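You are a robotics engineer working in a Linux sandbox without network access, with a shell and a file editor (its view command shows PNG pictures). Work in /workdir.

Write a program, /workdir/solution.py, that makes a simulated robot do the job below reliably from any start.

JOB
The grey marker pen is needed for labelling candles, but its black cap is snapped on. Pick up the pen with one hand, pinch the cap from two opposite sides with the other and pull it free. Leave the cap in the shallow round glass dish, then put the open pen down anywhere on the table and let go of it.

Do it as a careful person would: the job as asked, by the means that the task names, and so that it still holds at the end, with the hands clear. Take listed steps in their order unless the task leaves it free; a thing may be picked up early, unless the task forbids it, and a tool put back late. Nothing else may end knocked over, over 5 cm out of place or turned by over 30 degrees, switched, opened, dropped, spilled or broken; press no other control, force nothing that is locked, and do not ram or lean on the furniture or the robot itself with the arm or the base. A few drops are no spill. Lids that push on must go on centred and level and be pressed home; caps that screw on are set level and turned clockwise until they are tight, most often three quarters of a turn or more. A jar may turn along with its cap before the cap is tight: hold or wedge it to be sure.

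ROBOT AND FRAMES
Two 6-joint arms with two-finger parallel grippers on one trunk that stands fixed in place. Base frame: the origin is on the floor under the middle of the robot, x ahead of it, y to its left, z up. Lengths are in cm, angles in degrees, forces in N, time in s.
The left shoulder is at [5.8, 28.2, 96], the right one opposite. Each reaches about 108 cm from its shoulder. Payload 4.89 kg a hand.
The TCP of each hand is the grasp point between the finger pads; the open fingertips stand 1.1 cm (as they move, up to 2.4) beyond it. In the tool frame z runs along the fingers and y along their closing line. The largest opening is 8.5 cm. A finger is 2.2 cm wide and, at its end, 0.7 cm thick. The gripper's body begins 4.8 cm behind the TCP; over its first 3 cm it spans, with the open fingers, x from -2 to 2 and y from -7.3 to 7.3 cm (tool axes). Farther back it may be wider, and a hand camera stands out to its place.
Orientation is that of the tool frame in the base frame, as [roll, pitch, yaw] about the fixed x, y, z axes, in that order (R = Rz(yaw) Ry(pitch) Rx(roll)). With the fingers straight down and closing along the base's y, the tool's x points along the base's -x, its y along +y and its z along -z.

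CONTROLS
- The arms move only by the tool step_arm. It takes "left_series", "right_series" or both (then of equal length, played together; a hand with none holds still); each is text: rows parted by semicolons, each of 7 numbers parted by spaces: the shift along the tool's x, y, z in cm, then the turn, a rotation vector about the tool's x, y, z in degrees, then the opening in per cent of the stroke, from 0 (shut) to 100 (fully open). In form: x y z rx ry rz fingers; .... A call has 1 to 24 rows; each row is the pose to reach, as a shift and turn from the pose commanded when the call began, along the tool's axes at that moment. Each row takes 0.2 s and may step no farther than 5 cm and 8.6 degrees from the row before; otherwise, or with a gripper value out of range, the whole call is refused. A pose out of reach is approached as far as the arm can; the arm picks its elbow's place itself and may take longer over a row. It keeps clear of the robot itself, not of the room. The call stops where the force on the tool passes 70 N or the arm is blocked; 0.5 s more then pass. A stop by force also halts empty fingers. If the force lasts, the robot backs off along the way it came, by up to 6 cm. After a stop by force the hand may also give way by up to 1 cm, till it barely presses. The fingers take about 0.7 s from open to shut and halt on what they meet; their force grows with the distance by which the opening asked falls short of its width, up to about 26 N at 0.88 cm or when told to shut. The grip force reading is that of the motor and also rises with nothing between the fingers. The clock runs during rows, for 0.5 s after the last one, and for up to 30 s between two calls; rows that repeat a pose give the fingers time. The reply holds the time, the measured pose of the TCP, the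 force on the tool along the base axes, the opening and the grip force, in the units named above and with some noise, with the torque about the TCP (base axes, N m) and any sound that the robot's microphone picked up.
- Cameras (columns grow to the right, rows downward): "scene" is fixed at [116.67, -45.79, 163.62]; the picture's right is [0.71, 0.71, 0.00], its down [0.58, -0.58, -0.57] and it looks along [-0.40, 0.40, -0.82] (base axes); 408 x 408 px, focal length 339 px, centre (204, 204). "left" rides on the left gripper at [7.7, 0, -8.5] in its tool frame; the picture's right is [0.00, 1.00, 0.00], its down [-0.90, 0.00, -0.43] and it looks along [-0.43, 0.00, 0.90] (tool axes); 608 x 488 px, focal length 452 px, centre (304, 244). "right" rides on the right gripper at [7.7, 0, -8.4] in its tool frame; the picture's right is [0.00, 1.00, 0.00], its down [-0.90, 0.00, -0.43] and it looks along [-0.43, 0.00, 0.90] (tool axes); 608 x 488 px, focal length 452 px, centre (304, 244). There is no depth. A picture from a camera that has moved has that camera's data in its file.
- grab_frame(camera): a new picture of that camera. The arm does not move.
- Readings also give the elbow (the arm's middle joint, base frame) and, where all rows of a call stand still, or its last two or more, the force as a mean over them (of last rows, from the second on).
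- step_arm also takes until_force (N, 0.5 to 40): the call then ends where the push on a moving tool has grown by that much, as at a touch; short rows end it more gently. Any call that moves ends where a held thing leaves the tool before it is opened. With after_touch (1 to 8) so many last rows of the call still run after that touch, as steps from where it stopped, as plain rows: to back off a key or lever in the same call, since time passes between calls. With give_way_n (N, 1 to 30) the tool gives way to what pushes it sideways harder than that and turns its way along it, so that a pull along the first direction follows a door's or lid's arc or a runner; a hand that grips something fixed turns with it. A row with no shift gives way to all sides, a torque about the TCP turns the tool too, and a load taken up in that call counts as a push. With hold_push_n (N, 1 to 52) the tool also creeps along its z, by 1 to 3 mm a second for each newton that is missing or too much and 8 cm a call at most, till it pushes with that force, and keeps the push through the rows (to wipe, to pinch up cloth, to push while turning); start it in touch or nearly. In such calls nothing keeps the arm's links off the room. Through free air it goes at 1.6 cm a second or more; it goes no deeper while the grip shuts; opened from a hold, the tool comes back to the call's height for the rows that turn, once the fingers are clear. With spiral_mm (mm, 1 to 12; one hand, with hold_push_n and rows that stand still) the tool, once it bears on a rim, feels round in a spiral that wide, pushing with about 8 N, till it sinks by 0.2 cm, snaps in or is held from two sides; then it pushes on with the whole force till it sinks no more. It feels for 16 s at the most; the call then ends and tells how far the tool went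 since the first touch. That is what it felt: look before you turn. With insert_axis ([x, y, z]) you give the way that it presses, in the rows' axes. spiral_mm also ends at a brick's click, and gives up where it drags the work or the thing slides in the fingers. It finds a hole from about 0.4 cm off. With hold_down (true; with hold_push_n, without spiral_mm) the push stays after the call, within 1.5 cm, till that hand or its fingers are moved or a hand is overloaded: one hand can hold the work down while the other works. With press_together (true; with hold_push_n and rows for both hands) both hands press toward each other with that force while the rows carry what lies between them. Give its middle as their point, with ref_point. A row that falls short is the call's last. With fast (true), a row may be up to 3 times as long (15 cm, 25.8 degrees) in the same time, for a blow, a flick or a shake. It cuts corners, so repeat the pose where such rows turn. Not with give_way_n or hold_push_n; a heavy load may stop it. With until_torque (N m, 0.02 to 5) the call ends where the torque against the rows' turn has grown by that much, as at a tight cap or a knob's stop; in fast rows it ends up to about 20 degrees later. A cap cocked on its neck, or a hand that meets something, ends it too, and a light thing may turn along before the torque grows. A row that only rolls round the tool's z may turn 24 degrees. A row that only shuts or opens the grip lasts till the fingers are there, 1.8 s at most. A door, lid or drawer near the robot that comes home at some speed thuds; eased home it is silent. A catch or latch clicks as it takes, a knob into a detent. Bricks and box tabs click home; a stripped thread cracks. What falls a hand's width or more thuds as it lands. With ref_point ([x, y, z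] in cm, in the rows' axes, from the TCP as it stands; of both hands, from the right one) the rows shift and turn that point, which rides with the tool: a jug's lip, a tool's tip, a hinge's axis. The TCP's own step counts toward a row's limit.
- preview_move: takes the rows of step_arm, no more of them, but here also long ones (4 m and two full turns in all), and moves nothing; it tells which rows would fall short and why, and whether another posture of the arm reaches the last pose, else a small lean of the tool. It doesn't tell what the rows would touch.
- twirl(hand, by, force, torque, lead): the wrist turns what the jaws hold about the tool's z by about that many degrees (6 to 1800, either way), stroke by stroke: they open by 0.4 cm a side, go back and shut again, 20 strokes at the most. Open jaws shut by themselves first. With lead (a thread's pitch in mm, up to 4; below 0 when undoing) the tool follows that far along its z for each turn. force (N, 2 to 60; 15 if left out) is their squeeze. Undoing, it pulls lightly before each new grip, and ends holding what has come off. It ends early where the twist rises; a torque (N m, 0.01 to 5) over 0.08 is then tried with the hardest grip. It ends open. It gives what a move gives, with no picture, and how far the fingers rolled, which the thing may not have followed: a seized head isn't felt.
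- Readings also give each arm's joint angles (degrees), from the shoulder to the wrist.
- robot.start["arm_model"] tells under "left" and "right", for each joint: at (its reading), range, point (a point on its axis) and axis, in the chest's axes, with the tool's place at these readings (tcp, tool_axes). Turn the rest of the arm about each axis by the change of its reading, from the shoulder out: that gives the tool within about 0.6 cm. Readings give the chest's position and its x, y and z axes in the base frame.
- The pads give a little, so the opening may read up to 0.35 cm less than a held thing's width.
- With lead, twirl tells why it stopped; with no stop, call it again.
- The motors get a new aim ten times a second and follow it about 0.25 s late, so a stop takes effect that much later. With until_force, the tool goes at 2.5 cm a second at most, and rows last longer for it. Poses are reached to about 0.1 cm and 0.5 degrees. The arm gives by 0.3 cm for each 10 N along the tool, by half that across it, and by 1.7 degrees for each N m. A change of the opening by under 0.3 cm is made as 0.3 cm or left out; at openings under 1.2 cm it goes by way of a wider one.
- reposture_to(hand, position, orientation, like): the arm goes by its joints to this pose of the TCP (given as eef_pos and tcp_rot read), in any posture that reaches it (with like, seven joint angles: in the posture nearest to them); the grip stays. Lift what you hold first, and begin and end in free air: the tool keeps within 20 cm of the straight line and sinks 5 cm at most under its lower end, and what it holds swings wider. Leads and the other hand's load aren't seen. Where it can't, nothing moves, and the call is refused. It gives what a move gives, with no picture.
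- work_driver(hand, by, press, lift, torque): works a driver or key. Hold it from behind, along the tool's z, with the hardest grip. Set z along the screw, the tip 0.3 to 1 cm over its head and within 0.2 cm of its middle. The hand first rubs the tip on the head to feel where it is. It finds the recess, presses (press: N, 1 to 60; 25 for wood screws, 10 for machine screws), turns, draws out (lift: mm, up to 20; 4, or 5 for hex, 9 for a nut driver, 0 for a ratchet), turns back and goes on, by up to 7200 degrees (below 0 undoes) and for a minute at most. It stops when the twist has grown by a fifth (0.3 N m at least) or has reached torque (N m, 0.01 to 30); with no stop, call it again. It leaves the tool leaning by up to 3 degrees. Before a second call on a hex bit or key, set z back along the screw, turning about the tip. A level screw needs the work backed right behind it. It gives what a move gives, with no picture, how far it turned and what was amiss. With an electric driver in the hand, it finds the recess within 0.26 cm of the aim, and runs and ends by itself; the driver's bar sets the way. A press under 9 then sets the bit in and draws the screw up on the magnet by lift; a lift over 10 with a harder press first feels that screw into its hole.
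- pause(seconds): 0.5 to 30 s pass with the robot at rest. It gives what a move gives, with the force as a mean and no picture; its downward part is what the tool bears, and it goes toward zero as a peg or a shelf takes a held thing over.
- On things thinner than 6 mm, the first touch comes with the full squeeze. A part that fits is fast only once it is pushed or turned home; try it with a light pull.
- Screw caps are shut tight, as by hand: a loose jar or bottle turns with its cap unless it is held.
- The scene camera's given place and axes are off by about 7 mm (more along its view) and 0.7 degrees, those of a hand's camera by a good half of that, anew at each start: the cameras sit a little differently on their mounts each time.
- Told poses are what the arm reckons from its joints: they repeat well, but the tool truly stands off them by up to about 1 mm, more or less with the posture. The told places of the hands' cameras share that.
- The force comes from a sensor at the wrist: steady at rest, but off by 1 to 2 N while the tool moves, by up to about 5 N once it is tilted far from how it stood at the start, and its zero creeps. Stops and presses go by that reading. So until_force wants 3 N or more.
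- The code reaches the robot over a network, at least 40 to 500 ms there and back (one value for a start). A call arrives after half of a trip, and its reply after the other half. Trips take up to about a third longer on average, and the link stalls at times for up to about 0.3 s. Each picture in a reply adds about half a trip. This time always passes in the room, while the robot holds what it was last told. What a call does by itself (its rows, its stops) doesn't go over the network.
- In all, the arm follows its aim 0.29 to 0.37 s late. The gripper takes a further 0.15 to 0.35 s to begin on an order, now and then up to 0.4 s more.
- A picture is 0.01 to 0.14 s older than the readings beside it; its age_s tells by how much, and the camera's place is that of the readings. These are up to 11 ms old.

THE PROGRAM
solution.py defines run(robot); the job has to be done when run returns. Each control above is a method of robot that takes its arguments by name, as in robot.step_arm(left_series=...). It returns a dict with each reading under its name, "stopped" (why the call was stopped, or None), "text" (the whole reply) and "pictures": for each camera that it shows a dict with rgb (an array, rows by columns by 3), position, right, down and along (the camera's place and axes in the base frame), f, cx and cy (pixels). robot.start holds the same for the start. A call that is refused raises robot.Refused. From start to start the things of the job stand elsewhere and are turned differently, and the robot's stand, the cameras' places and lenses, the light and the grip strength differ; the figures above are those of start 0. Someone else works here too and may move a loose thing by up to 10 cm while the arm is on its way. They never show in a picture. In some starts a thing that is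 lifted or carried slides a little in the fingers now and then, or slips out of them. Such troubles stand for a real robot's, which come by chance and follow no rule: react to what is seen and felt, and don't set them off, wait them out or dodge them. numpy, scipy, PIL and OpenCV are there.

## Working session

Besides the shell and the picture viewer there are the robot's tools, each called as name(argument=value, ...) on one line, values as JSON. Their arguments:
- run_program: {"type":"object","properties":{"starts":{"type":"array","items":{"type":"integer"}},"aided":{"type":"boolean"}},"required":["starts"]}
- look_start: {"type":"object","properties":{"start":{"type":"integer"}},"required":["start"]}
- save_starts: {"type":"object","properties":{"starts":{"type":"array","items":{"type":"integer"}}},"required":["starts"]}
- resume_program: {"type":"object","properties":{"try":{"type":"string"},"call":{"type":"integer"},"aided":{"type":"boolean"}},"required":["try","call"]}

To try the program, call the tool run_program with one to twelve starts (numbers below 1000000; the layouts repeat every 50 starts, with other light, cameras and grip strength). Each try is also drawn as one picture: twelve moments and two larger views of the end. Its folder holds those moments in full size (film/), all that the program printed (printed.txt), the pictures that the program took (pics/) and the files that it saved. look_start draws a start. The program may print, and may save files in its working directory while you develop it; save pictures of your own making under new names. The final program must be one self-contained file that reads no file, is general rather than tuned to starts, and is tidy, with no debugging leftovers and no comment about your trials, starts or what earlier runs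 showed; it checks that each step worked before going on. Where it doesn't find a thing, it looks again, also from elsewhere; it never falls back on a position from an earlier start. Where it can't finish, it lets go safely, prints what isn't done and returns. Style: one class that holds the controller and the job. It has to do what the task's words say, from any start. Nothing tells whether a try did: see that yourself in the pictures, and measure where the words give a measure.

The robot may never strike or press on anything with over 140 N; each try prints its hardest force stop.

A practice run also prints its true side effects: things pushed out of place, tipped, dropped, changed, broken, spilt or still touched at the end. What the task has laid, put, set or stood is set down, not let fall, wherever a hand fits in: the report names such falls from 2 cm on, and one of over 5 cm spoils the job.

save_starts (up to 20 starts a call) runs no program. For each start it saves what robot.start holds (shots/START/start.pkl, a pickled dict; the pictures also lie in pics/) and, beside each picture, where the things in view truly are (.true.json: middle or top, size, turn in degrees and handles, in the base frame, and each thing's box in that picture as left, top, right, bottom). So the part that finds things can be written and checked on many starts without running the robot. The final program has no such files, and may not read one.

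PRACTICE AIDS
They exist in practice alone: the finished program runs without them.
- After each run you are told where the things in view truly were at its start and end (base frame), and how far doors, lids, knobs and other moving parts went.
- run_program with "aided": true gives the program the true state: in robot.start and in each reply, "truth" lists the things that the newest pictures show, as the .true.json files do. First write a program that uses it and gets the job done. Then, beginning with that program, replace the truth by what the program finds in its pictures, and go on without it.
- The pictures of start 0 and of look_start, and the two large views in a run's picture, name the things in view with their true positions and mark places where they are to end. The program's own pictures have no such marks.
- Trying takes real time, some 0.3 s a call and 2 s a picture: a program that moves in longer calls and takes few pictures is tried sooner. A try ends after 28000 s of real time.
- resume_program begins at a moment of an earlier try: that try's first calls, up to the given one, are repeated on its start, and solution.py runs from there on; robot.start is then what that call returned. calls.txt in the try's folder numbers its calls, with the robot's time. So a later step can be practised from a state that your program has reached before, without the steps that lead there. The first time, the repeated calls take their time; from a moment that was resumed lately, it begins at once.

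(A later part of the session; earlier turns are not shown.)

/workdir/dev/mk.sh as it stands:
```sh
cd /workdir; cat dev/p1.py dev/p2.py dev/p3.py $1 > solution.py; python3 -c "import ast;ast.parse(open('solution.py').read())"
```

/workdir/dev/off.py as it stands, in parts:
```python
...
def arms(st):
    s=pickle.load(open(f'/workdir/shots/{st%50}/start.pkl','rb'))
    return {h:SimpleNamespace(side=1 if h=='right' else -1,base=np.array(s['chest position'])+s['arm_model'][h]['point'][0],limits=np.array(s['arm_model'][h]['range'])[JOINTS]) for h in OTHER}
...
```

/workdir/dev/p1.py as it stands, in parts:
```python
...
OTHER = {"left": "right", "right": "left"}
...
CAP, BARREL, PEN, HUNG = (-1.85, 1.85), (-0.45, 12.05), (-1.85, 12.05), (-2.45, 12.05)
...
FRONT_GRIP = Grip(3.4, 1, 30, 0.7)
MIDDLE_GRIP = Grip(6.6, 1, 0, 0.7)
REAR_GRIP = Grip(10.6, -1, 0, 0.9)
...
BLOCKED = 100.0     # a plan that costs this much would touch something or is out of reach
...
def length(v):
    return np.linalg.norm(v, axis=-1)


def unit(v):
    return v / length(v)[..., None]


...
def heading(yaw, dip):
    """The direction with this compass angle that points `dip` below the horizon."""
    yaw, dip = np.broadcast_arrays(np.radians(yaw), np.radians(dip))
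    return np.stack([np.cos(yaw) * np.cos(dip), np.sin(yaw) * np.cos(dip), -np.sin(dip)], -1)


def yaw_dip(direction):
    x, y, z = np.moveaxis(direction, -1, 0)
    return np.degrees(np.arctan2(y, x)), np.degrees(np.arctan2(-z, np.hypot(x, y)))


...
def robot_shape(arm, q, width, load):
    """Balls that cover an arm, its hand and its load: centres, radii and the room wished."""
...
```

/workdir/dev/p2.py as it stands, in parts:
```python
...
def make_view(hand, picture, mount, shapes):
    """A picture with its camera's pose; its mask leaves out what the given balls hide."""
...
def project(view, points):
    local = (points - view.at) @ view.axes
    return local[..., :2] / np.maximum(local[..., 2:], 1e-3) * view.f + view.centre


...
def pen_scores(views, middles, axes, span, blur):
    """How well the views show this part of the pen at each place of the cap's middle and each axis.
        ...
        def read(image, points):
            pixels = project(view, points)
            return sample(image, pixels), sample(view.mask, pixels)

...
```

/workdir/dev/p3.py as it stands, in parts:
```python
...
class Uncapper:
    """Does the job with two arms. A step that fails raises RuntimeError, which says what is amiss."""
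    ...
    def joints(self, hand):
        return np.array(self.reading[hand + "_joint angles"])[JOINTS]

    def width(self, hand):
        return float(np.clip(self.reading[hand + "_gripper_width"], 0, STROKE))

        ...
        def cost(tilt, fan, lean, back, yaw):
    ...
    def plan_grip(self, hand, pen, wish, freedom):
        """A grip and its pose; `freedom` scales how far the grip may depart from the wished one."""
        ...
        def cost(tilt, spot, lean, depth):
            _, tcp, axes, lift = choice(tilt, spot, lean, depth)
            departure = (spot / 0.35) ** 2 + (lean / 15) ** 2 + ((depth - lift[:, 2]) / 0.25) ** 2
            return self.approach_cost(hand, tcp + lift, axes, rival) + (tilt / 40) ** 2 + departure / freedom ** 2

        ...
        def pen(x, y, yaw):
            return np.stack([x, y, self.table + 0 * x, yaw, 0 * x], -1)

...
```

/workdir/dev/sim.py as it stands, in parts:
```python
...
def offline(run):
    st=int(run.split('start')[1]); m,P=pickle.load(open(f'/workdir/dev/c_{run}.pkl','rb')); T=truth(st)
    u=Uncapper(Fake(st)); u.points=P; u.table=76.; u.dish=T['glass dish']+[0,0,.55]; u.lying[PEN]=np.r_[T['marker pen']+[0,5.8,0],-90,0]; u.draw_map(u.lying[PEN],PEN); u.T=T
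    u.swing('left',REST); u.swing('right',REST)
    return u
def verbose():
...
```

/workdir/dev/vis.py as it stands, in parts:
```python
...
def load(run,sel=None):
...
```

```bash
cd /workdir && cat > dev/dbg.py <<'E'


import pickle, time, traceback
np.set_printoptions(precision=2, suppress=True, linewidth=170)
LOG = open('log.txt', 'w', buffering=1); FITS = []; _print = print
def log(*a): _print(*a, file=LOG)
def print(*a): _print(*a); log('!!', *a)
class Spy:
    def __init__(s, robot): s.r = robot; s.start = robot.start; s.Refused = robot.Refused; s.T = {}; s.n = 0; s.t = 0; s.seen = {}
    def grab_frame(s, **k):
        r = s.r.grab_frame(**k); s.n += 1
        for t in r.get('truth', []):
            if t['name'] not in ('marker pen', 'marker cap', 'glass dish'): continue
            c = np.array(t['centre']); old = s.T.get(t['name'])
            if old is None or length(old - c) > .25:
                log('      truth', s.n, t['name'], c, t.get('yaw'), t.get('tilt')); s.T[t['name']] = c
            s.seen[t['name']] = (s.n, c, t.get('yaw'), t.get('tilt'))
        return r
    def __getattr__(s, name):
        def call(**k):
            r = getattr(s.r, name)(**k); s.n += 1; s.t = r['time_s']; h = 'left' if 'left_series' in k else 'right'
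            extra = [l[:110] for l in r['text'].split('\n') if not l.startswith(('left_', 'right_', 'chest', 'time_s', 'stopped')) and 'joints allow' not in l]
            if r['stopped'] or extra: log('    >>', s.n, h, str(r['stopped'])[:70], extra, r[h + '_eef_pos'], 'F', r[h + '_contact_force'], 'w', r['left_gripper_width'], r['right_gripper_width'])
            return r
        return call
def trace(name):
    f = getattr(Uncapper, name)
    def g(s, *a, **k):
        log('[%d t=%.0f] %s' % (s.robot.n, s.robot.t, name), *[x for x in a if isinstance(x, (str, int, tuple))]); r = f(s, *a, **k)
        if name == 'survey':
            log('  table %.2f' % s.table, 'dish', s.dish); pickle.dump((s.mounts, s.points.astype(np.float32), s.table, s.dish, s.lying), open('survey%d.pkl' % s.surveys, 'wb'))
        if name in ('pinch',): log('  w', s.width('left'), s.width('right'), 'F', s.reading['left_contact_force'], s.reading['right_contact_force'])
        return r
    setattr(Uncapper, name, g)
for n in 'survey pick join pinch set_down let_go place_cap hang_cap tip_cap lay regroup give_up inspect_dish inspect_lying inspect_held'.split():
    if hasattr(Uncapper, n): trace(n)
_ch = Uncapper.cheapest
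def cheapest(cost, starts, spread, what, most=BLOCKED):
    c = _ch(cost, starts, spread, what, 1e9); v = cost(*c)[0]
    if len(c) < 12 and not what.startswith('look') or v > 12: log('  plan', what, c[:, 0] if len(c) < 12 else '', 'cost %.1f' % v)
    if v >= most: raise RuntimeError("there is no room or reach to " + what)
    return c
Uncapper.cheapest = staticmethod(cheapest)
_look = Uncapper.look
def look(s, hand):
    v = _look(s, hand); v.n = s.robot.n; v.mount = s.mounts[hand].copy(); v.q = {h: (s.joints(h), s.width(h)) for h in OTHER}; return v
Uncapper.look = look
DEPTH = [0]
def errors(pen, span):
    T = SPY[0].seen; out = ''
    if pen is None: return out
    ax = heading(*pen[3:])
    for name, at in (('marker pen', 5.8), ('marker cap', span[0] - CAP[0])):
        if name in T and T[name][0] > SPY[0].n - 4 and span != (CAP if name == 'marker pen' else BARREL):
            e = pen[:3] + at * ax - T[name][1]
            out += ' | %s al %.2f ac %.2f' % (name[7:], e @ ax, length(e - ax * (e @ ax)))
            if name == 'marker pen' or span == CAP: out += ' yaw %.0f dip %.0f' % ((pen[3] - T[name][2] + 90 + 180) % 360 - 180, pen[4] - 90 + T[name][3])
    return out
def shown(f):
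    def g(*a, **k):
        DEPTH[0] += 1
        try: r = f(*a, **k)
        finally: DEPTH[0] -= 1
        if not DEPTH[0]:
            span = a[2] if f.__name__ == 'fit_pen' else a[4]
            log('  ', f.__name__, r[0], '%.2f' % r[1], errors(r[0], span) if f.__name__ != 'find_rim' else '')
            FITS.append((f.__name__, [(v.n, v.hand, v.mount if hasattr(v, 'mount') else None, v.q) for v in a[0]], a[1:], r, dict(SPY[0].seen)))
            pickle.dump(FITS, open('fits.pkl', 'wb'))
        return r
    return g
find_rim, find_part, fit_pen = shown(find_rim), shown(find_part), shown(fit_pen)
SPY = []
_run = run
def run(robot):
    spy = Spy(robot); SPY.append(spy); t0 = time.process_time()
    try: _run(spy)
    except Exception: print(traceback.format_exc()[-700:])
    spy.grab_frame(camera='scene'); print('end calls %d t %.0f cpu %.0f' % (spy.n, spy.t, time.process_time() - t0))
E
sh dev/mk.sh dev/dbg.py
```

```text
(no output)
```

run_program(starts=[13,0,15,1], aided=true)

```text
start 13: the program ran to its end; ended at 278 s after 158 calls; force stops 0; side effects: none; picture: runs/019_start13/film.png
truly, at the start (base frame, cm): marker pen middle [92.0, 2.2, 85.0], turned 0.0 degrees; glass dish middle [105.0, -24.9, 76.7], turned -90.0 degrees; round scale tare key middle [76.4, -27.7, 77.8], slid to -0.0 (shut 0.0, open 0.1); round scale power key middle [76.2, -36.2, 77.8], slid to -0.0 (shut 0.0, open 0.1); round scale middle [82.7, -32.1, 76.9], turned -92.0 degrees; tall steel jug middle [85.7, -13.6, 82.1], turned -29.0 degrees; marker cap middle [91.9, 8.0, 85.0], turned 0.0 degrees
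truly, at the end (base frame, cm): marker pen middle [84.1, 23.1, 76.5], turned 36.0 degrees; glass dish middle [105.0, -24.9, 76.7], turned -90.0 degrees; shallow plastic cup middle [76.8, -57.1, 77.1], turned -90.0 degrees; round scale power key middle [76.2, -36.2, 77.8], slid to -0.0 (shut 0.0, open 0.1); small steel jug middle [86.1, -54.2, 81.1], turned 67.0 degrees; round scale tare key middle [76.4, -27.7, 77.8], slid to -0.0 (shut 0.0, open 0.1); round scale middle [82.7, -32.1, 76.9], turned -92.0 degrees; wick holder middle [99.6, -53.8, 86.5], turned -128.0 degrees
truly, parts that move: round scale tare key slides from 0 (shut) to 1 (open) mm: -0 at the start, -0 to -0 on the way, -0 at the end; round scale power key slides from 0 (shut) to 1 (open) mm: -0 at the start, -0 to -0 on the way, -0 at the end; thermometer trigger slides from 0 (shut) to 5 (open) mm: -0 at the start, -0 to -0 on the way, -0 at the end
end calls 158 t 277 cpu 80

start 0: the program ran to its end; ended at 704 s after 423 calls; force stops 0; side effects: marker is still touched; picture: runs/019_start0/film.png
truly, at the start (base frame, cm): marker pen middle [97.0, 7.2, 85.0], turned 0.0 degrees; glass dish middle [117.0, -17.2, 76.7], turned -83.0 degrees; round scale tare key middle [81.4, -22.7, 77.8], slid to -0.0 (shut 0.0, open 0.1); round scale power key middle [81.2, -31.2, 77.8], slid to -0.0 (shut 0.0, open 0.1)
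truly, at the end (base frame, cm): marker pen middle [65.2, -49.3, 107.4], turned 47.0 degrees; glass dish middle [117.0, -17.2, 76.7], turned -83.0 degrees; bar spoon middle [92.1, -43.9, 88.8], turned -116.0 degrees; shallow plastic cup middle [81.8, -52.1, 77.1], turned -90.0 degrees; small steel jug middle [91.1, -49.2, 81.1], turned 67.0 degrees; round scale power key middle [81.2, -31.2, 77.8], slid to -0.0 (shut 0.0, open 0.1)
truly, parts that move: round scale tare key slides from 0 (shut) to 1 (open) mm: -0 at the start, -0 to -0 on the way, -0 at the end; round scale power key slides from 0 (shut) to 1 (open) mm: -0 at the start, -0 to -0 on the way, -0 at the end; thermometer trigger slides from 0 (shut) to 5 (open) mm: -0 at the start, -0 to -0 on the way, -0 at the end
Setback: the cap is not to be seen in the dish.
Setback: the dish is not to be seen.
Setback: the dish is not to be seen.
Setback: the dish is not to be seen.
Setback: the dish is not to be seen.
Setback: the dish is not to be seen.
Not done: the cap is not in the dish; the open pen is not put down.
end calls 423 t 702 cpu 99

start 15: the program ran to its end; ended at 353 s after 160 calls; force stops 0; side effects: none; picture: runs/019_start15/film.png
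truly, at the start (base frame, cm): marker pen middle [102.0, 2.2, 85.0], turned 0.0 degrees; glass dish middle [115.0, -24.9, 76.7], turned -90.0 degrees; round scale tare key middle [86.4, -27.7, 77.8], slid to -0.0 (shut 0.0, open 0.1); round scale power key middle [86.2, -36.2, 77.8], slid to -0.0 (shut 0.0, open 0.1); tall steel jug middle [95.7, -13.6, 82.1], turned -29.0 degrees; round scale middle [92.7, -32.1, 76.9], turned -92.0 degrees; bar spoon middle [97.1, -48.9, 88.8], turned -116.0 degrees
truly, at the end (base frame, cm): marker pen middle [89.9, 23.3, 76.5], turned 178.0 degrees; glass dish middle [114.7, -25.1, 76.7], turned -95.0 degrees; bar spoon middle [97.1, -48.9, 88.8], turned -116.0 degrees; shallow plastic cup middle [86.8, -57.1, 77.1], turned -90.0 degrees; round scale power key middle [86.2, -36.2, 77.8], slid to -0.0 (shut 0.0, open 0.1)
truly, parts that move: round scale tare key slides from 0 (shut) to 1 (open) mm: -0 at the start, -0 to -0 on the way, -0 at the end; round scale power key slides from 0 (shut) to 1 (open) mm: -0 at the start, -0 to -0 on the way, -0 at the end; thermometer trigger slides from 0 (shut) to 5 (open) mm: -0 at the start, -0 to -0 on the way, -0 at the end
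end calls 160 t 352 cpu 82

start 1: the program ran to its end; ended at 320 s after 189 calls; force stops 0; side effects: marker is still touched; picture: runs/019_start1/film.png
truly, at the start (base frame, cm): marker pen middle [102.0, 2.2, 85.0], turned 0.0 degrees; glass dish middle [117.8, -1.2, 76.7], turned 0.0 degrees; round scale power key middle [86.2, -36.2, 77.8], slid to -0.0 (shut 0.0, open 0.1); round scale tare key middle [86.4, -27.7, 77.8], slid to -0.0 (shut 0.0, open 0.1); bar spoon middle [97.1, -48.9, 88.8], turned -116.0 degrees; round scale middle [92.7, -32.1, 76.9], turned -92.0 degrees; tall steel jug middle [95.7, -13.6, 82.1], turned -29.0 degrees; shallow plastic cup middle [86.8, -57.1, 77.1], turned -90.0 degrees; small steel jug middle [96.1, -54.2, 81.1], turned 67.0 degrees
truly, at the end (base frame, cm): marker pen middle [90.7, -4.8, 83.7], turned -59.0 degrees; glass dish middle [117.8, -1.2, 76.7], turned 0.0 degrees; marker cap middle [92.1, -3.3, 76.5], turned -100.0 degrees; tall steel jug middle [95.7, -13.6, 82.1], turned -29.0 degrees; candle middle [102.0, 3.0, 80.3], turned -90.0 degrees; round scale tare key middle [86.4, -27.7, 77.8], slid to -0.0 (shut 0.0, open 0.1); wick holder middle [110.6, -14.7, 86.5], turned -78.0 degrees; wick middle [110.5, -14.5, 84.5], turned -90.0 degrees; grey candle jar middle [110.5, -14.5, 81.1], turned -90.0 degrees; round scale middle [92.7, -32.1, 76.9], turned -92.0 degrees; round scale power key middle [86.2, -36.2, 77.8], slid to -0.0 (shut 0.0, open 0.1); card stand middle [107.0, -29.8, 77.7], turned -34.0 degrees; small clear jar middle [113.2, 16.2, 80.3], turned -90.0 degrees; white candle jar middle [121.4, 13.5, 81.1], turned -90.0 degrees; wooden pot middle [111.1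, 28.4, 79.0], turned -90.0 degrees; laminated recipe card middle [128.6, -11.5, 83.8], turned -90.0 degrees
truly, parts that move: round scale power key slides from 0 (shut) to 1 (open) mm: -0 at the start, -0 to -0 on the way, -0 at the end; round scale tare key slides from 0 (shut) to 1 (open) mm: -0 at the start, -0 to -0 on the way, -0 at the end; thermometer trigger slides from 0 (shut) to 5 (open) mm: -0 at the start, -0 to -0 on the way, -0 at the end
Setback: the dish is not to be seen.
Setback: the dish is not to be seen.
Setback: the dish is not to be seen.
Setback: the dish is not to be seen.
Setback: the dish is not to be seen.
Setback: the dish is not to be seen.
Setback: the dish is not to be seen.
Setback: the dish is not to be seen.
Setback: the dish is not to be seen.
Setback: the dish is not to be seen.
Setback: the dish is not to be seen.
Setback: the dish is not to be seen.
Setback: the dish is not to be seen.
Setback: the dish is not to be seen.
Not done: the cap is not in the dish; the open pen is not put down.
end calls 189 t 319 cpu 102
```

```bash
cd /workdir && for s in 13 15; do echo == $s; cut -c1-190 runs/019_start$s/log.txt; done
```

```text
== 13
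[0 t=0] survey (-1.85, 12.05)
      truth 5 marker pen [92.   2.2 85. ] 0.0 90
      truth 5 glass dish [105.  -24.9  76.7] -90.0 0
      truth 15 marker cap [91.9  8.  85. ] 0.0 90
   find_rim [104.95 -24.91  77.28] 0.65 
   find_part [ 91.85   7.92  85.2  -89.57   0.  ] 0.75  | pen al 0.08 ac 0.23 yaw 0 dip 0
  table 76.12 dish [104.95 -24.91  77.28]
  plan set the cap in the dish [104.1  -26.31 -42.27  33.33  16.57] cost 7.8
  plan take hold [-20.15   0.06  -1.5   -0.02] cost 1.8
[99 t=143] pick left (-1.85, 12.05) Grip(spot=10.6, inward=-1, lean=0, depth=0.9)
[99 t=143] inspect_lying left (-1.85, 12.05) -1
   fit_pen [ 91.78   8.07  85.22 -89.77   0.01] 0.89  | pen al -0.07 ac 0.29 yaw 0 dip 0 | cap al -0.07 ac 0.25
  plan take hold [-19.77   0.08  -0.7   -0.02] cost 1.6
   fit_pen [ 91.87   8.02  85.33 -90.18  -0.  ] 0.73  | pen al -0.02 ac 0.36 yaw -0 dip -0 | cap al -0.02 ac 0.33
[107 t=156] pinch left
  w 1.04 8.5 F [0.3, -0.2, -0.1] [0.1, 0.2, 0.2]
[111 t=164] join left Grip(spot=-0.25, inward=1, lean=50, depth=0.2)
  plan pass the pen [ 77.78  21.85  79.67 -19.83  -0.42 -31.48   2.54] cost 5.5
[112 t=171] inspect_held left 1
      truth 116 marker pen [83.2 19.8 79.6] 70.0 90
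      truth 116 marker cap [77.8 21.7 79.7] 70.0 90
   fit_pen [ 78.26  21.61  79.42 -19.87  -0.44] 0.75  | pen al 0.44 ac 0.14 yaw 0 dip -0 | cap al 0.46 ac 0.29
  plan take hold [11.26 -0.   -0.   -0.  ] cost 0.7
[119 t=187] pinch right
  w 1.04 1.25 F [1.8, 1.4, 1.6] [-0.4, -0.5, 1.1]
    >> 123 right None ['heard: pop'] [72.13, 23.53, 80.77] F [0.1, -0.8, 0.6] w 1.04 1.25
  plan set the cap in the dish [104.11 -26.31 -41.19  32.5   16.8 ] cost 7.3
[123 t=196] place_cap right
[123 t=196] inspect_dish right
      truth 127 marker cap [ 98.8 -26.   88.2] 122.0 67
      truth 129 marker cap [ 99.1 -28.2  88.1] 117.0 68
   find_rim [104.95 -24.87  77.28] 0.76 
  plan set the cap in the dish [106.05 -26.36  29.48  28.98 -27.72] cost 7.9
      truth 131 marker cap [105.8 -26.3  84.1] 165.0 61
[131 t=224] set_down right
    >> 133 right stopped in row 9 (right hand): the force on the tool changed by as muc [] [104.75, -26.32, 79.53] F [0.5, -0.7, 1.2] w 1.04 1.25
[134 t=230] let_go right
[137 t=234] inspect_dish right
      truth 140 marker cap [105.8 -27.2  76.9] 117.0 90
   find_rim [104.95 -24.91  77.28] 0.78 
   find_part [ 105.82  -27.13   76.96 -154.09    0.03] 0.81  | cap al -0.05 ac 0.08 yaw 179 dip 0
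[144 t=253] lay left
  plan lay the open pen down [ 81.03  27.52 -53.67  -0.16] cost 1.0
[145 t=256] set_down left
    >> 147 left stopped in row 8 (left hand): the force on the tool changed by as much [] [86.95, 19.35, 78.48] F [0.4, -0.3, 1.3] w 1.04 3.25
[148 t=262] let_go left
[151 t=266] inspect_lying left (-0.45, 12.05) -1
      truth 154 marker pen [84.1 23.1 76.5] 36.0 90
   fit_pen [ 80.57  27.8   76.54 -56.12  -0.04] 0.81  | pen al -0.07 ac 0.32 yaw -2 dip -0
!! end calls 158 t 277 cpu 80
== 15
[0 t=0] survey (-1.85, 12.05)
      truth 5 marker pen [102.    2.2  85. ] 0.0 90
      truth 5 glass dish [115.  -24.9  76.7] -90.0 0
      truth 28 marker cap [101.9   8.   85. ] 0.0 90
   find_rim [115.14 -24.8   77.08] 0.55 
   find_part [101.9    8.13  85.09 -89.47   0.  ] 0.77  | pen al -0.13 ac 0.10 yaw 1 dip 0
  table 76.01 dish [115.14 -24.8   77.08]
  plan set the cap in the dish [113.08 -26.93 -60.38  56.81  82.19] cost 10.5
  plan take hold [-42.7    0.23  -4.7   -0.06] cost 5.1
[99 t=180] pick left (-1.85, 12.05) Grip(spot=10.6, inward=-1, lean=0, depth=0.9)
[99 t=180] inspect_lying left (-1.85, 12.05) -1
   fit_pen [101.86   8.24  85.03 -89.9   -0.01] 0.91  | pen al -0.24 ac 0.13 yaw 0 dip -0 | cap al -0.24 ac 0.05
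  plan take hold [-43.22   0.27  -3.55  -0.05] cost 4.8
   fit_pen [101.9    8.26  85.14 -90.24  -0.  ] 0.77  | pen al -0.26 ac 0.19 yaw -0 dip -0 | cap al -0.26 ac 0.14
[107 t=196] pinch left
  w 0.99 8.5 F [2.3, 0.4, -3.8] [-0.1, -0.3, -0.5]
[111 t=206] join left Grip(spot=-0.25, inward=1, lean=50, depth=0.2)
  plan pass the pen [ 88.03  18.48  79.25  13.8   -0.95 -28.78   1.6 ] cost 6.0
[112 t=216] inspect_held left 1
      truth 116 marker pen [93.8 19.8 79.2] 102.0 91
      truth 116 marker cap [88.2 18.4 79.1] 102.0 91
   fit_pen [88.46 18.54 79.21 13.49 -1.06] 0.82  | pen al 0.32 ac 0.12 yaw 1 dip -0 | cap al 0.29 ac 0.13
  plan take hold [12.71 -0.    0.01 -0.  ] cost 0.6
[119 t=234] pinch right
  w 0.96 1.06 F [0.1, 0.9, -1.1] [-4.3, 5.0, 2.2]
    >> 123 right None ['heard: pop'] [82.27, 16.68, 80.5] F [-3.7, 5.3, 1.1] w 0.96 1.06
  plan set the cap in the dish [113.07 -26.93 -60.54  56.6   81.64] cost 10.6
[123 t=244] place_cap right
[123 t=244] inspect_dish right
      truth 127 marker cap [108.4 -27.   85.3] 155.0 78
   find_rim [115.12 -24.76  77.08] 0.65 
  plan set the cap in the dish [113.04 -26.89 -60.96  57.57  82.28] cost 11.0
      truth 132 marker cap [113.  -26.6  84.6] 13.0 33
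[132 t=284] set_down right
    >> 134 right stopped in row 9 (right hand): the force on the tool changed by as muc [] [111.35, -26.87, 79.66] F [-3.2, 3.7, 1.9] w 0.96 1.06
[135 t=291] let_go right
[138 t=296] inspect_dish right
      truth 142 glass dish [114.7 -25.1  76.7] -95.0 0
      truth 142 marker cap [114.9 -25.7  76.9] -176.0 90
   find_rim [114.79 -24.96  77.08] 0.67 
   find_part [114.83 -25.68  76.99 -86.79  -0.04] 0.74  | cap al -0.03 ac 0.12 yaw 179 dip -0
[146 t=323] lay left
  plan lay the open pen down [89.82 17.87 87.94  0.  ] cost 1.7
[147 t=328] set_down left
    >> 149 left stopped in row 7 (left hand): the force on the tool changed by as much [] [90.01, 28.3, 78.44] F [-0.4, 0.0, -0.4] w 0.96 3.23
[150 t=334] let_go left
[153 t=339] inspect_lying left (-0.45, 12.05) -1
      truth 156 marker pen [89.9 23.3 76.5] 178.0 90
   fit_pen [89.71 17.49 76.48 87.97 -0.  ] 0.86  | pen al -0.01 ac 0.03 yaw -0 dip -0
!! end calls 160 t 352 cpu 82
```

```bash
cd /workdir && for s in 0 1; do echo == $s; cut -c1-190 runs/019_start$s/log.txt | head -75; done
```

```text
== 0
[0 t=0] survey (-1.85, 12.05)
      truth 5 marker pen [97.   7.2 85. ] 0.0 90
      truth 5 glass dish [117.  -17.2  76.7] -83.0 0
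      truth 17 marker cap [96.9 13.  85. ] 0.0 90
   find_rim [116.98 -17.13  77.26] 0.51 
   find_part [ 96.76  13.03  85.06 -89.31  -0.01] 0.68  | pen al -0.03 ac 0.18 yaw 1 dip -0
  table 76.11 dish [116.98 -17.13  77.26]
  plan set the cap in the dish [112.17 -21.2  -54.96  46.12  79.9 ] cost 136.0
  plan take hold [13.92 -0.08  3.87 -0.05] cost 2.2
[99 t=166] pick left (-1.85, 12.05) Grip(spot=-0.45, inward=1, lean=0, depth=0.9)
[99 t=166] inspect_lying left (-1.85, 12.05) 1
   fit_pen [ 96.89  12.71  84.8  -90.07  -1.7 ] 0.83  | pen al 0.29 ac 0.12 yaw -0 dip -2 | cap al 0.29 ac 0.21
  plan take hold [13.66 -0.21  4.88 -0.09] cost 3.2
   fit_pen [ 96.97  13.2   84.82 -90.43   0.03] 0.80  | pen al -0.20 ac 0.20 yaw -0 dip 0 | cap al -0.20 ac 0.19
[106 t=179] pinch left
  w 1.33 8.5 F [-0.3, 0.3, 0.5] [-0.6, -0.4, -0.3]
[110 t=188] join left Grip(spot=10.2, inward=-1, lean=95, depth=0)
  plan pass the pen [  91.64   29.73   93.94 -133.22   -6.47   16.11   -8.83] cost 7.3
[111 t=193] inspect_held left -1
      truth 115 marker pen [87.9 25.7 94.5] -40.0 95
      truth 115 marker cap [91.8 30.  94. ] -40.0 95
   fit_pen [  91.88   30.26   94.62 -131.46   -0.56] 0.85  | pen al -0.26 ac 0.18 yaw -1 dip 4 | cap al -0.25 ac 0.63
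  plan take hold [-53.05  -0.    -2.16   0.  ] cost 6.2
[118 t=213] pinch right
  w 1.33 1.05 F [0.8, -0.9, 0.4] [-3.9, -1.2, -0.1]
    >> 122 left None ['heard: pop'] [94.9, 34.05, 95.34] F [0.1, -0.1, 0.0] w 1.33 0.99
  plan set the cap in the dish [  81.67   -1.15 -115.13   -4.66   -9.17] cost 1955.1
[122 t=223] hang_cap left
    >> 125 left stopped in row 6 (left hand): the force on the tool changed by as much [] [92.42, 31.39, 95.32] F [1.1, 1.0, 0.5] w 1.33 0.99
    >> 128 left stopped in row 9 (left hand): the force on the tool changed by as much [] [93.05, 32.45, 95.5] F [0.6, 0.7, 0.2] w 1.33 0.99
    >> 131 left stopped in row 10 (left hand): the force on the tool changed by as muc [] [93.19, 32.12, 94.95] F [0.8, 0.9, 0.5] w 1.33 0.99
    >> 135 left stopped in row 7 (left hand): the force on the tool changed by as much [] [92.49, 30.9, 95.64] F [0.2, 0.4, 0.5] w 1.33 0.99
    >> 138 left stopped in row 16 (left hand): the force on the tool changed by as muc [] [91.86, 31.49, 95.26] F [0.6, 0.3, 0.2] w 1.33 0.99
    >> 141 left stopped in row 12 (left hand): the force on the tool changed by as muc [] [93.27, 31.58, 94.98] F [0.7, 0.8, 0.7] w 1.33 0.99
    >> 144 left stopped in row 12 (left hand): the force on the tool changed by as muc [] [92.73, 32.01, 95.93] F [1.1, 0.6, 0.4] w 1.33 0.99
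    >> 147 left stopped in row 19 (left hand): the force on the tool changed by as muc [] [91.77, 31.05, 94.73] F [0.5, 0.2, 0.2] w 1.33 0.99
[149 t=286] let_go left
    >> 150 left None ['heard: thud'] [92.12, 31.33, 94.74] F [-0.1, 0.1, 0.5] w 2.01 0.99
[153 t=294] tip_cap
[153 t=294] inspect_dish right
  plan look closely [-9.26 14.23 70.8  26.48 11.28] cost 16.8
      truth 156 marker pen [ 96.4 -25.7  84.7] -76.0 113
      truth 158 marker pen [ 95.9 -24.4  84.4] -78.0 115
   find_rim [116.65 -17.33  77.26] 0.42 
  plan tip the cap into the dish [117.14 -17.22  15.64   3.45   8.09  29.06   0.13] cost 3.4
      truth 160 marker pen [109.4 -19.4  87.2] -83.0 112
[166 t=329] inspect_dish right
      truth 168 marker pen [109.1 -20.3  84. ] -87.0 134
      truth 170 marker pen [108.6 -19.3  83.8] -89.0 138
   find_rim [117.03 -17.1   77.26] 0.66 
   find_part [108.19  -7.55  79.81 -81.85  -0.01] 0.40 
!! Setback: the cap is not to be seen in the dish.
[170 t=335] regroup
[170 t=335] survey (-1.85, 1.85)
      truth 176 marker pen [ 65.1 -49.2 107.4] 46.0 172
      truth 186 marker cap [78.6 17.  76.6] -52.0 90
   find_rim [116.81 -17.03  77.29] 0.26 
!! Setback: the dish is not to be seen.
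[221 t=412] regroup
[221 t=412] survey (-1.85, 1.85)
   find_rim [116.73 -16.96  77.44] 0.26 
!! Setback: the dish is not to be seen.
[271 t=484] regroup
[271 t=484] survey (-1.85, 1.85)
   find_rim [116.8  -17.04  77.25] 0.27 
!! Setback: the dish is not to be seen.
[321 t=556] regroup
[321 t=556] survey (-1.85, 1.85)
   find_rim [116.79 -17.    77.3 ] 0.26 
!! Setback: the dish is not to be seen.
[371 t=627] regroup
[371 t=627] survey (-1.85, 1.85)
   find_rim [116.79 -17.04  77.25] 0.26 
!! Setback: the dish is not to be seen.
[421 t=699] regroup
== 1
[0 t=0] survey (-1.85, 12.05)
      truth 5 marker pen [102.    2.2  85. ] 0.0 90
      truth 5 glass dish [117.8  -1.2  76.7] 0.0 0
      truth 28 marker cap [101.9   8.   85. ] 0.0 90
   find_rim [117.89  -1.26  77.21] 0.59 
   find_part [101.93   7.92  85.11 -89.35   0.  ] 0.73  | pen al 0.08 ac 0.11 yaw 1 dip 0
  table 76.08 dish [117.89  -1.26  77.21]
  plan set the cap in the dish [104.11  -3.08  47.67  23.15 -63.18] cost 320.1
  plan take hold [22.56 -0.25 13.17 -0.17] cost 5.2
[99 t=142] pick left (-1.85, 12.05) Grip(spot=-0.45, inward=1, lean=0, depth=0.9)
[99 t=142] inspect_lying left (-1.85, 12.05) 1
   fit_pen [101.81   7.7   85.04 -88.93  -0.03] 0.85  | pen al 0.29 ac 0.10 yaw 1 dip -0 | cap al 0.30 ac 0.10
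  plan take hold [22.39 -0.36 13.37 -0.19] cost 5.8
   fit_pen [102.14   8.05  84.76 -90.76  -0.02] 0.80  | pen al -0.05 ac 0.24 yaw -1 dip -0 | cap al -0.05 ac 0.34
[106 t=154] pinch left
  w 1.33 8.5 F [0.0, 0.9, 0.2] [0.8, 0.0, 0.2]
[110 t=162] join left Grip(spot=10.2, inward=-1, lean=95, depth=0)
  plan pass the pen [  94.84   25.44   95.94 -123.05   -3.63   24.17    8.31] cost 7.4
[111 t=167] inspect_held left -1
      truth 115 marker pen [91.9 20.8 96.3] -32.0 94
      truth 115 marker cap [95.  25.7 95.9] -32.0 94
   fit_pen [  95.01   25.91   96.51 -121.6     0.16] 0.85  | pen al -0.19 ac 0.20 yaw 0 dip 4 | cap al -0.19 ac 0.62
  plan take hold [-13.65   0.    -0.95  -0.  ] cost 2.1
[118 t=182] pinch right
  w 1.33 1.04 F [0.5, 0.9, -0.8] [1.4, -1.3, 0.6]
    >> 122 left None ['heard: pop'] [97.31, 30.77, 97.47] F [0.3, 0.9, -0.9] w 1.33 1.04
  plan set the cap in the dish [105.09  14.68 -66.98 -37.8   -0.02] cost 511.8
[122 t=191] hang_cap left
    >> 125 left stopped in row 10 (left hand): the force on the tool changed by as muc [] [94.98, 26.92, 97.43] F [0.9, 2.3, -0.9] w 1.33 1.04
[127 t=203] let_go left
[131 t=211] tip_cap
[131 t=211] inspect_dish right
  plan look closely [-18.9   10.91  71.55  30.82  -5.3 ] cost 19.4
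      truth 133 marker pen [91.8 -6.2 85.4] -69.0 112
      truth 133 marker cap [97.7 -6.1 82.6] -86.0 125
      truth 135 marker pen [91.4 -4.5 84.8] -70.0 116
      truth 135 marker cap [97.  -3.4 81.5] -82.0 130
   find_rim [117.47  -1.26  77.21] 0.33 
!! Setback: the dish is not to be seen.
[135 t=221] regroup
[135 t=221] tip_cap
[135 t=221] inspect_dish right
  plan look closely [-18.92  10.98  71.55  30.9   -5.25] cost 19.1
      truth 137 marker pen [91.7 -6.2 85.4] -69.0 113
      truth 137 marker cap [97.8 -6.1 82.4] -83.0 126
      truth 139 marker pen [91.3 -4.4 84.9] -70.0 116
      truth 139 marker cap [92.1 -3.3 76.5] -100.0 90
   find_rim [117.5   -1.32  77.21] 0.31 
!! Setback: the dish is not to be seen.
[139 t=228] regroup
[139 t=228] tip_cap
[139 t=228] inspect_dish right
  plan look closely [-18.92  10.98  71.55  30.9   -5.25] cost 19.1
      truth 141 marker pen [91.8 -6.2 85.4] -69.0 113
      truth 143 marker pen [91.3 -4.6 84.9] -70.0 116
   find_rim [117.52  -1.24  77.21] 0.31 
!! Setback: the dish is not to be seen.
[143 t=236] regroup
[143 t=236] tip_cap
[143 t=236] inspect_dish right
  plan look closely [-18.93  10.98  71.55  30.91  -5.26] cost 19.1
      truth 145 marker pen [91.8 -6.2 85.4] -69.0 113
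      truth 147 marker pen [91.3 -4.6 84.8] -63.0 116
   find_rim [117.45  -1.24  77.21] 0.30 
!! Setback: the dish is not to be seen.
[147 t=243] regroup
[147 t=243] tip_cap
[147 t=243] inspect_dish right
  plan look closely [-18.92  10.98  71.55  30.9   -5.25] cost 19.1
      truth 149 marker pen [91.6 -6.4 85.2] -58.0 116
      truth 151 marker pen [91.1 -4.6 84.5] -63.0 120
   find_rim [117.6   -1.42  77.21] 0.30 
!! Setback: the dish is not to be seen.
[151 t=249] regroup
[151 t=249] tip_cap
```

```bash
cd /workdir && cat > dev/fits.py <<'E'
exec(open('/workdir/dev/off.py').read())
def fits(run):
    st=int(run.split('start')[1]); A=arms(st); out=[]
    for name,vs,args,res,seen in pickle.load(open(f'/workdir/runs/{run}/fits.pkl','rb')):
        out.append(SimpleNamespace(run=run,name=name,vs=vs,args=args,res=res,seen=seen,A=A,n=vs[-1][0]))
    return out
def views(F):
    V=[]
    for n,h,m,q in F.vs:
        f=f'/workdir/runs/{F.run}/pics/{n:03d}_{h}.png'
        j=json.load(open(f[:-4]+'.json')); j['rgb']=cv2.imread(f)[...,::-1].copy()
        v=make_view(h,j,m,[robot_shape(F.A[k],*q[k],None) for k in OTHER]); v.rgb=j['rgb']; v.n=n; V.append(v)
    return V
def true_pose(F,span):
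    T=F.seen; p=T.get('marker pen'); c=T.get('marker cap')
    p=p if p and p[0]>F.n-4 else None; c=c if c and c[0]>F.n-4 else None
    if span==CAP: return None if c is None else np.r_[c[1],c[2]-90,90-c[3]]
    if p is None: return None
    ax=heading(p[2]-90,90-p[3])
    if span==PEN and c: ax=unit(p[1]-c[1]); ax=unit(ax+heading(p[2]-90,90-p[3]))
    return np.r_[p[1]-5.8*ax,yaw_dip(ax)]
def overlay(v,pens,span,k=2,mask=True):
    im=cv2.resize(v.rgb[...,::-1],None,fx=k,fy=k,interpolation=cv2.INTER_CUBIC)
    if mask:
        cs,_=cv2.findContours(cv2.resize(v.mask,None,fx=k,fy=k,interpolation=cv2.INTER_NEAREST),cv2.RETR_LIST,cv2.CHAIN_APPROX_NONE); cv2.drawContours(im,cs,-1,(255,0,255),1)
    for pen,col in pens:
        if pen is None: continue
        ax=heading(*pen[3:])
        for a,b in ((span[0],min(1.85,span[1])),(1.85,span[1])):
            P=pen[:3]+np.array([a,b])[:,None]*ax; side=unit(np.cross(ax,P[0]-v.at))*0.55
            px=(project(v,np.array([P[0]+side,P[1]+side,P[1]-side,P[0]-side]))+.5)*k-.5
            cv2.polylines(im,[np.int32(px*16)],True,col,1,cv2.LINE_AA,4)
    return im
E
cat > /tmp/a.py <<'E'
exec(open('/workdir/dev/fits.py').read())
ims=[]
for run in ('019_start0','019_start1'):
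    F=[f for f in fits(run) if f.name=='fit_pen' and f.n in (115,)][0]; V=views(F); tp=true_pose(F,PEN); print(F.args[0],F.res,tp)
    print([pen_scores(V,p[None,:3],heading(*p[3:])[None],PEN,b) for p in (F.res[0],tp) for b in (.17,.09)])
    ims.append(np.hstack([overlay(v,[(F.res[0],(0,0,255)),(tp,(0,255,0))],PEN)[100:800,250:950] for v in V]))
cv2.imwrite('/tmp/o.png',np.vstack(ims))
E
python3 /tmp/a.py
```

```text
Traceback (most recent call last):
  File "/tmp/a.py", line 4, in <module>
    F=[f for f in fits(run) if f.name=='fit_pen' and f.n in (115,)][0]; V=views(F); tp=true_pose(F,PEN); print(F.args[0],F.res,tp)
      ~~~~~~~~~~~~~~~~~~~~~~~~~~~~~~~~~~~~~~~~~~~~~~~~~~~~~~~~~~~~~^^^
IndexError: list index out of range
```

View /tmp/o.png

```text
The path /tmp/o.png does not exist. Please provide a valid path.
```

```bash
cd /workdir && python3 - <<'E'
exec(open('/workdir/dev/fits.py').read())
for run in ('019_start0','019_start1'):
    print([(f.name,[v[0] for v in f.vs][-3:]) for f in fits(run)][:8])
E
ls runs/019_start0/pics | grep png | sed -n 45,60p; grep -n . runs/019_start0/calls.txt | sed -n 110,118p | cut -c1-120
```

```text
[('find_rim', [92, 94, 96]), ('find_part', [92, 94, 96]), ('fit_pen', [102, 104]), ('fit_pen', [106]), ('fit_pen', [115, 117]), ('find_rim', [156, 158]), ('find_rim', [168, 170]), ('find_part', [168, 170])]
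[('find_rim', [92, 94, 96]), ('find_part', [92, 94, 96]), ('fit_pen', [102, 104]), ('fit_pen', [106]), ('fit_pen', [115, 117]), ('find_rim', [133, 135]), ('find_rim', [137, 139]), ('find_rim', [141, 143])]
110_right.png
112_right.png
115_right.png
123_left.png
126_left.png
128_left.png
139_right.png
141_right.png
187_right.png
189_right.png
191_right.png
200_right.png
203_right.png
209_left.png
212_left.png
214_left.png
110:110 188.2 s step_arm
111:111 193.1 s step_arm
112:112 194.8 s step_arm
113:113 199.0 s step_arm
114:114 202.6 s step_arm
115:115 202.8 s grab_frame
116:116 205.4 s step_arm
117:117 205.7 s grab_frame
118:118 213.3 s step_arm
```

```bash
cd /workdir && ls runs/019_start1/pics | grep png | tr '\n' ' '; grep grab runs/019_start1/calls.txt | cut -d' ' -f1 | tr '\n' ' '; cat runs/019_start1/pics/115_right.json | head -c 600
```

```text
000_left.png 000_right.png 000_scene.png 006_left.png 008_left.png 011_left.png 013_left.png 015_left.png 018_left.png 020_left.png 022_left.png 025_left.png 027_left.png 029_left.png 033_left.png 036_left.png 038_left.png 040_left.png 043_left.png 045_left.png 047_left.png 050_left.png 052_left.png 054_left.png 057_left.png 063_right.png 065_right.png 068_right.png 070_right.png 072_right.png 075_right.png 077_right.png 079_right.png 082_right.png 084_right.png 086_right.png 090_right.png 093_right.png 095_right.png 097_right.png 100_right.png 102_right.png 104_right.png 107_right.png 109_right.png 111_right.png 114_right.png 122_left.png 125_left.png 127_left.png 138_right.png 141_right.png 160_right.png 162_right.png 164_right.png 166_right.png 169_right.png 171_right.png 173_right.png 175_right.png 178_right.png 180_right.png 182_right.png 184_right.png 187_right.png 189_right.png 191_right.png 193_right.png 196_right.png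 198_right.png 200_right.png 202_right.png 205_right.png 207_right.png 209_right.png 211_right.png 213_right.png 216_right.png 218_right.png 220_right.png 222_scene.png 5 7 9 11 13 15 17 19 21 23 25 28 30 32 34 36 38 40 42 44 46 48 53 55 57 59 61 63 65 67 69 71 73 76 78 80 82 84 86 88 90 92 94 96 102 104 106 115 117 133 135 137 139 141 143 145 147 149 151 153 155 157 159 161 163 165 167 169 171 173 175 177 179 181 183 185 187 189 cat: runs/019_start1/pics/115_right.json: No such file or directory
```

```bash
cd /workdir && python3 - <<'E'
s=open('dev/fits.py').read()
s=s.replace("""        f=f'/workdir/runs/{F.run}/pics/{n:03d}_{h}.png'
""","""        grabs=[int(l.split()[0]) for l in open(f'/workdir/runs/{F.run}/calls.txt') if 'grab' in l]
        f=[p for p in sorted(glob.glob(f'/workdir/runs/{F.run}/pics/*.png'),key=lambda p:int(p.split('/')[-1].split('_')[0])) if '/000_' not in p][grabs.index(n)]
""")
open('dev/fits.py','w').write(s)
E
sed -i 's/in (115,)/in (117,)/' /tmp/a.py; python3 /tmp/a.py
```

```text
[  91.55   29.71   93.85 -132.95   -6.66] (array([  91.88,   30.26,   94.62, -131.46,   -0.56]), np.float64(0.8475475574222374)) [  91.7    30.05   94.   -131.1    -4.96]
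[array([0.85]), array([0.79]), array([0.67]), array([0.58])]
[  94.77   25.42   95.92 -122.72   -3.71] (array([  95.01,   25.91,   96.51, -121.6 ,    0.16]), np.float64(0.8493944472330479)) [  94.98   25.7    95.9  -122.16   -3.97]
[array([0.85]), array([0.82]), array([0.71]), array([0.63])]
```

View /tmp/o.png

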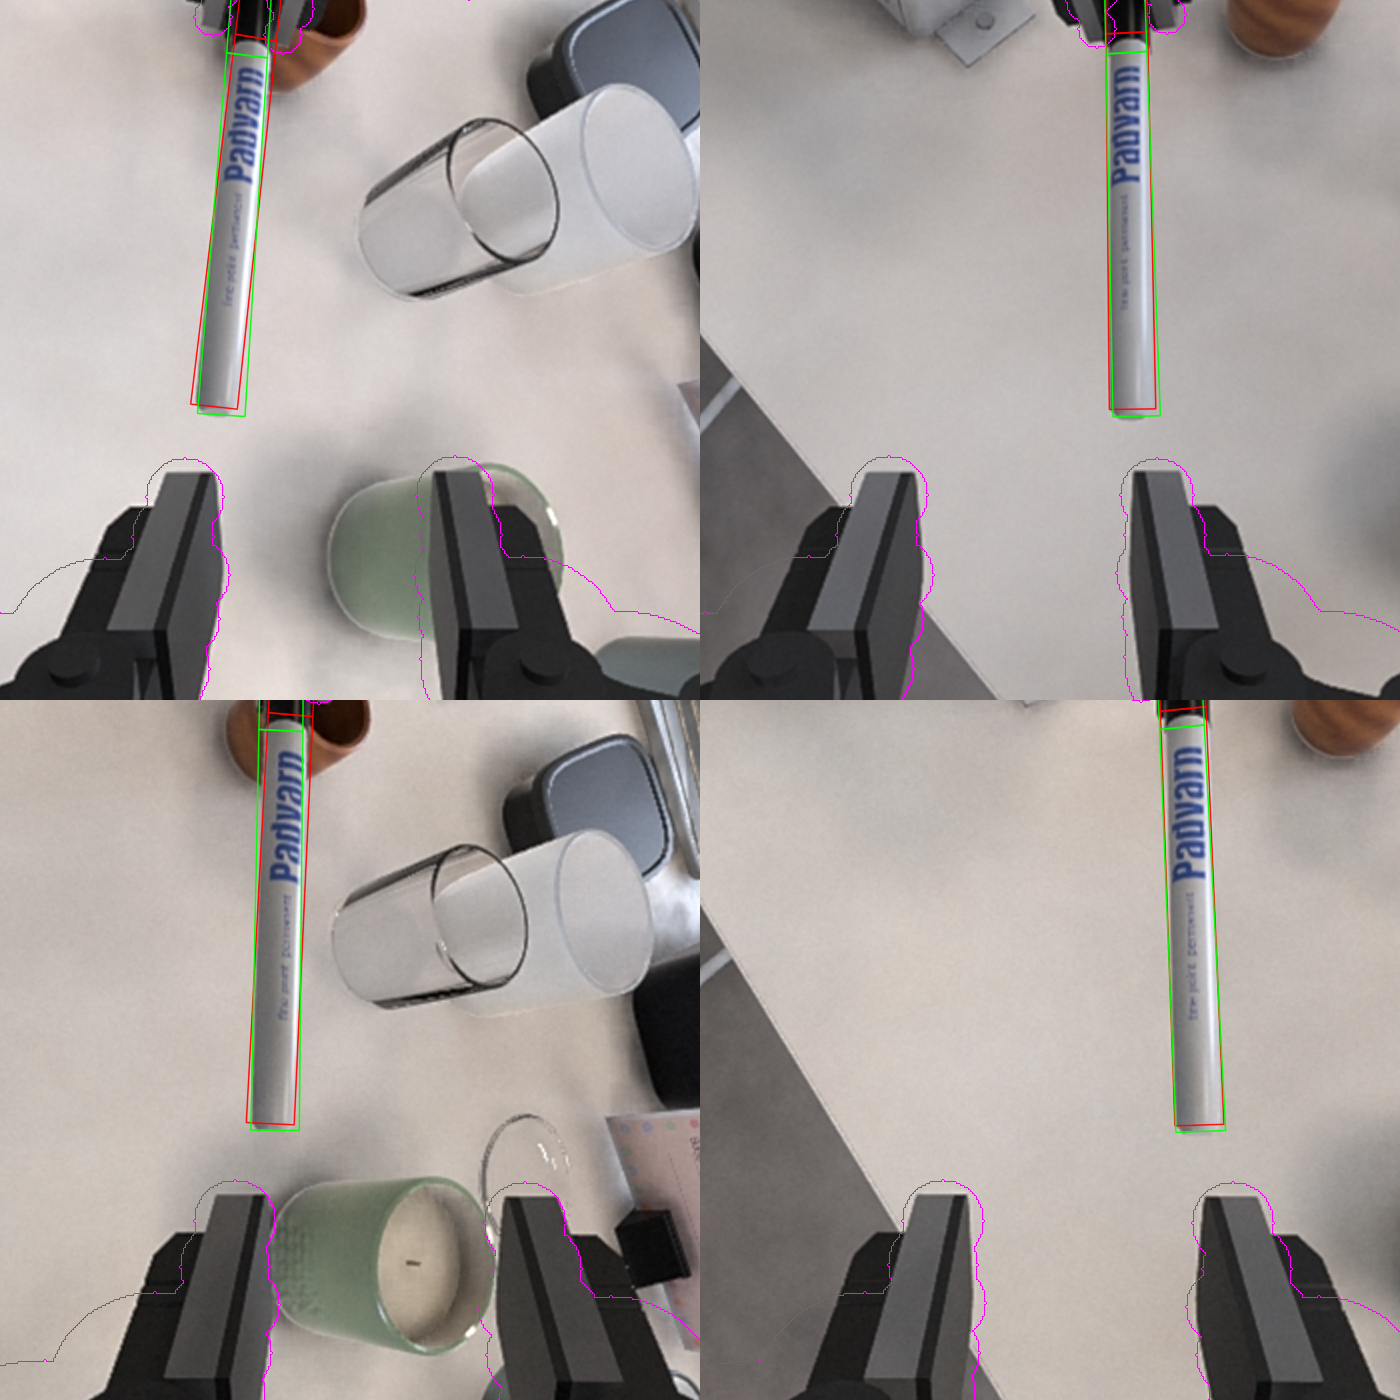

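```bash
cd /workdir && cat /tmp/t9.py; cat > /tmp/b.py <<'E'
exec(open('/workdir/dev/sim.py').read())
verbose()
for run in sys.argv[1:]:
    u=offline(run); print(run,u.lying[PEN],u.dish)
    for g in (REAR_GRIP,MIDDLE_GRIP,MIDDLE_GRIP._replace(inward=-1),FRONT_GRIP):
        try: u.plan_grip('left',u.lying[PEN],g,1.0)
        except RuntimeError as e: print('   no',g)
E
python3 /tmp/b.py 013_start0 012_start1 011_start3 012_start8 012_start10 011_start15; df -h /workdir | tail -1
```

```text
exec(open('dev/sim.py').read()); verbose()
for run in sys.argv[1:]:
    u=offline(run); print(run,u.lying,u.dish)
    try:
        for _,f in u.steps: f()
    except RuntimeError as e: print('FAIL',e)
013_start0 [ 97.  13.  85. -90.   0.] [117.   -17.2   77.25]
   take hold [-23.85   0.15  -1.88  -0.03] cost 2.92 0.3s
   take hold [ 9.95 -0.08 14.4  -0.52] cost 12.55 0.3s
   take hold [ -9.97  -0.08 -14.33  -0.52] cost 12.49 0.3s
   take hold [  8.23   0.12 -12.31  -0.53] cost 13.76 0.3s
012_start1 [102.   8.  85. -90.   0.] [117.8   -1.2   77.25]
   take hold [-39.54   0.13  -6.53  -0.1 ] cost 4.87 0.3s
   take hold [25.74  0.05 18.75 -0.66] cost 20.08 0.3s
   take hold [-25.76   0.05 -18.69  -0.67] cost 20.01 0.3s
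   take hold [22.    0.74 -7.75 -0.85] cost 31.23 0.3s
011_start3 [ 97.   8.  85. -90.   0.] [116.9  -21.1   77.25]
   take hold [-30.33   0.08  -2.46  -0.02] cost 2.58 0.3s
   take hold [14.2  -0.48 17.58 -0.32] cost 10.46 0.3s
   take hold [-14.24  -0.48 -17.48  -0.32] cost 10.38 0.3s
   take hold [12.64  0.03 -3.16 -0.09] cost 3.23 0.3s
012_start8 [102.   3.  85. -90.   0.] [122.1  -25.    77.25]
   take hold [-52.32   0.24  -9.61  -0.06] cost 7.19 0.3s
   take hold [30.4  -0.64 22.59 -0.56] cost 18.40 0.3s
   take hold [-30.41  -0.64 -22.56  -0.56] cost 18.33 0.3s
   take hold [ 34.71   0.7  -22.96  -0.39] cost 24.64 0.4s
012_start10 [ 92.   3.  85. -90.   0.] [105.   -29.9   77.25]
   take hold [-25.08   0.08  -2.46  -0.03] cost 2.55 0.3s
   take hold [ 8.11 -0.23 16.42 -0.34] cost 9.14 0.3s
   take hold [ -8.16  -0.24 -16.33  -0.34] cost 9.02 0.3s
   take hold [ 3.99  0.08 -6.93 -0.31] cost 7.51 0.3s
011_start15 [102.   8.  85. -90.   0.] [115.   -24.9   77.25]
   take hold [-43.53   0.09  -4.93  -0.03] cost 3.88 0.3s
   take hold [22.93 -0.77 27.85 -0.51] cost 18.86 0.3s
   take hold [-22.94  -0.77 -27.79  -0.51] cost 18.81 0.3s
   take hold [23.64  0.01 -1.5  -0.07] cost 4.12 0.3s
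/dev/vda        252G  2.4G   79G   3% /
```

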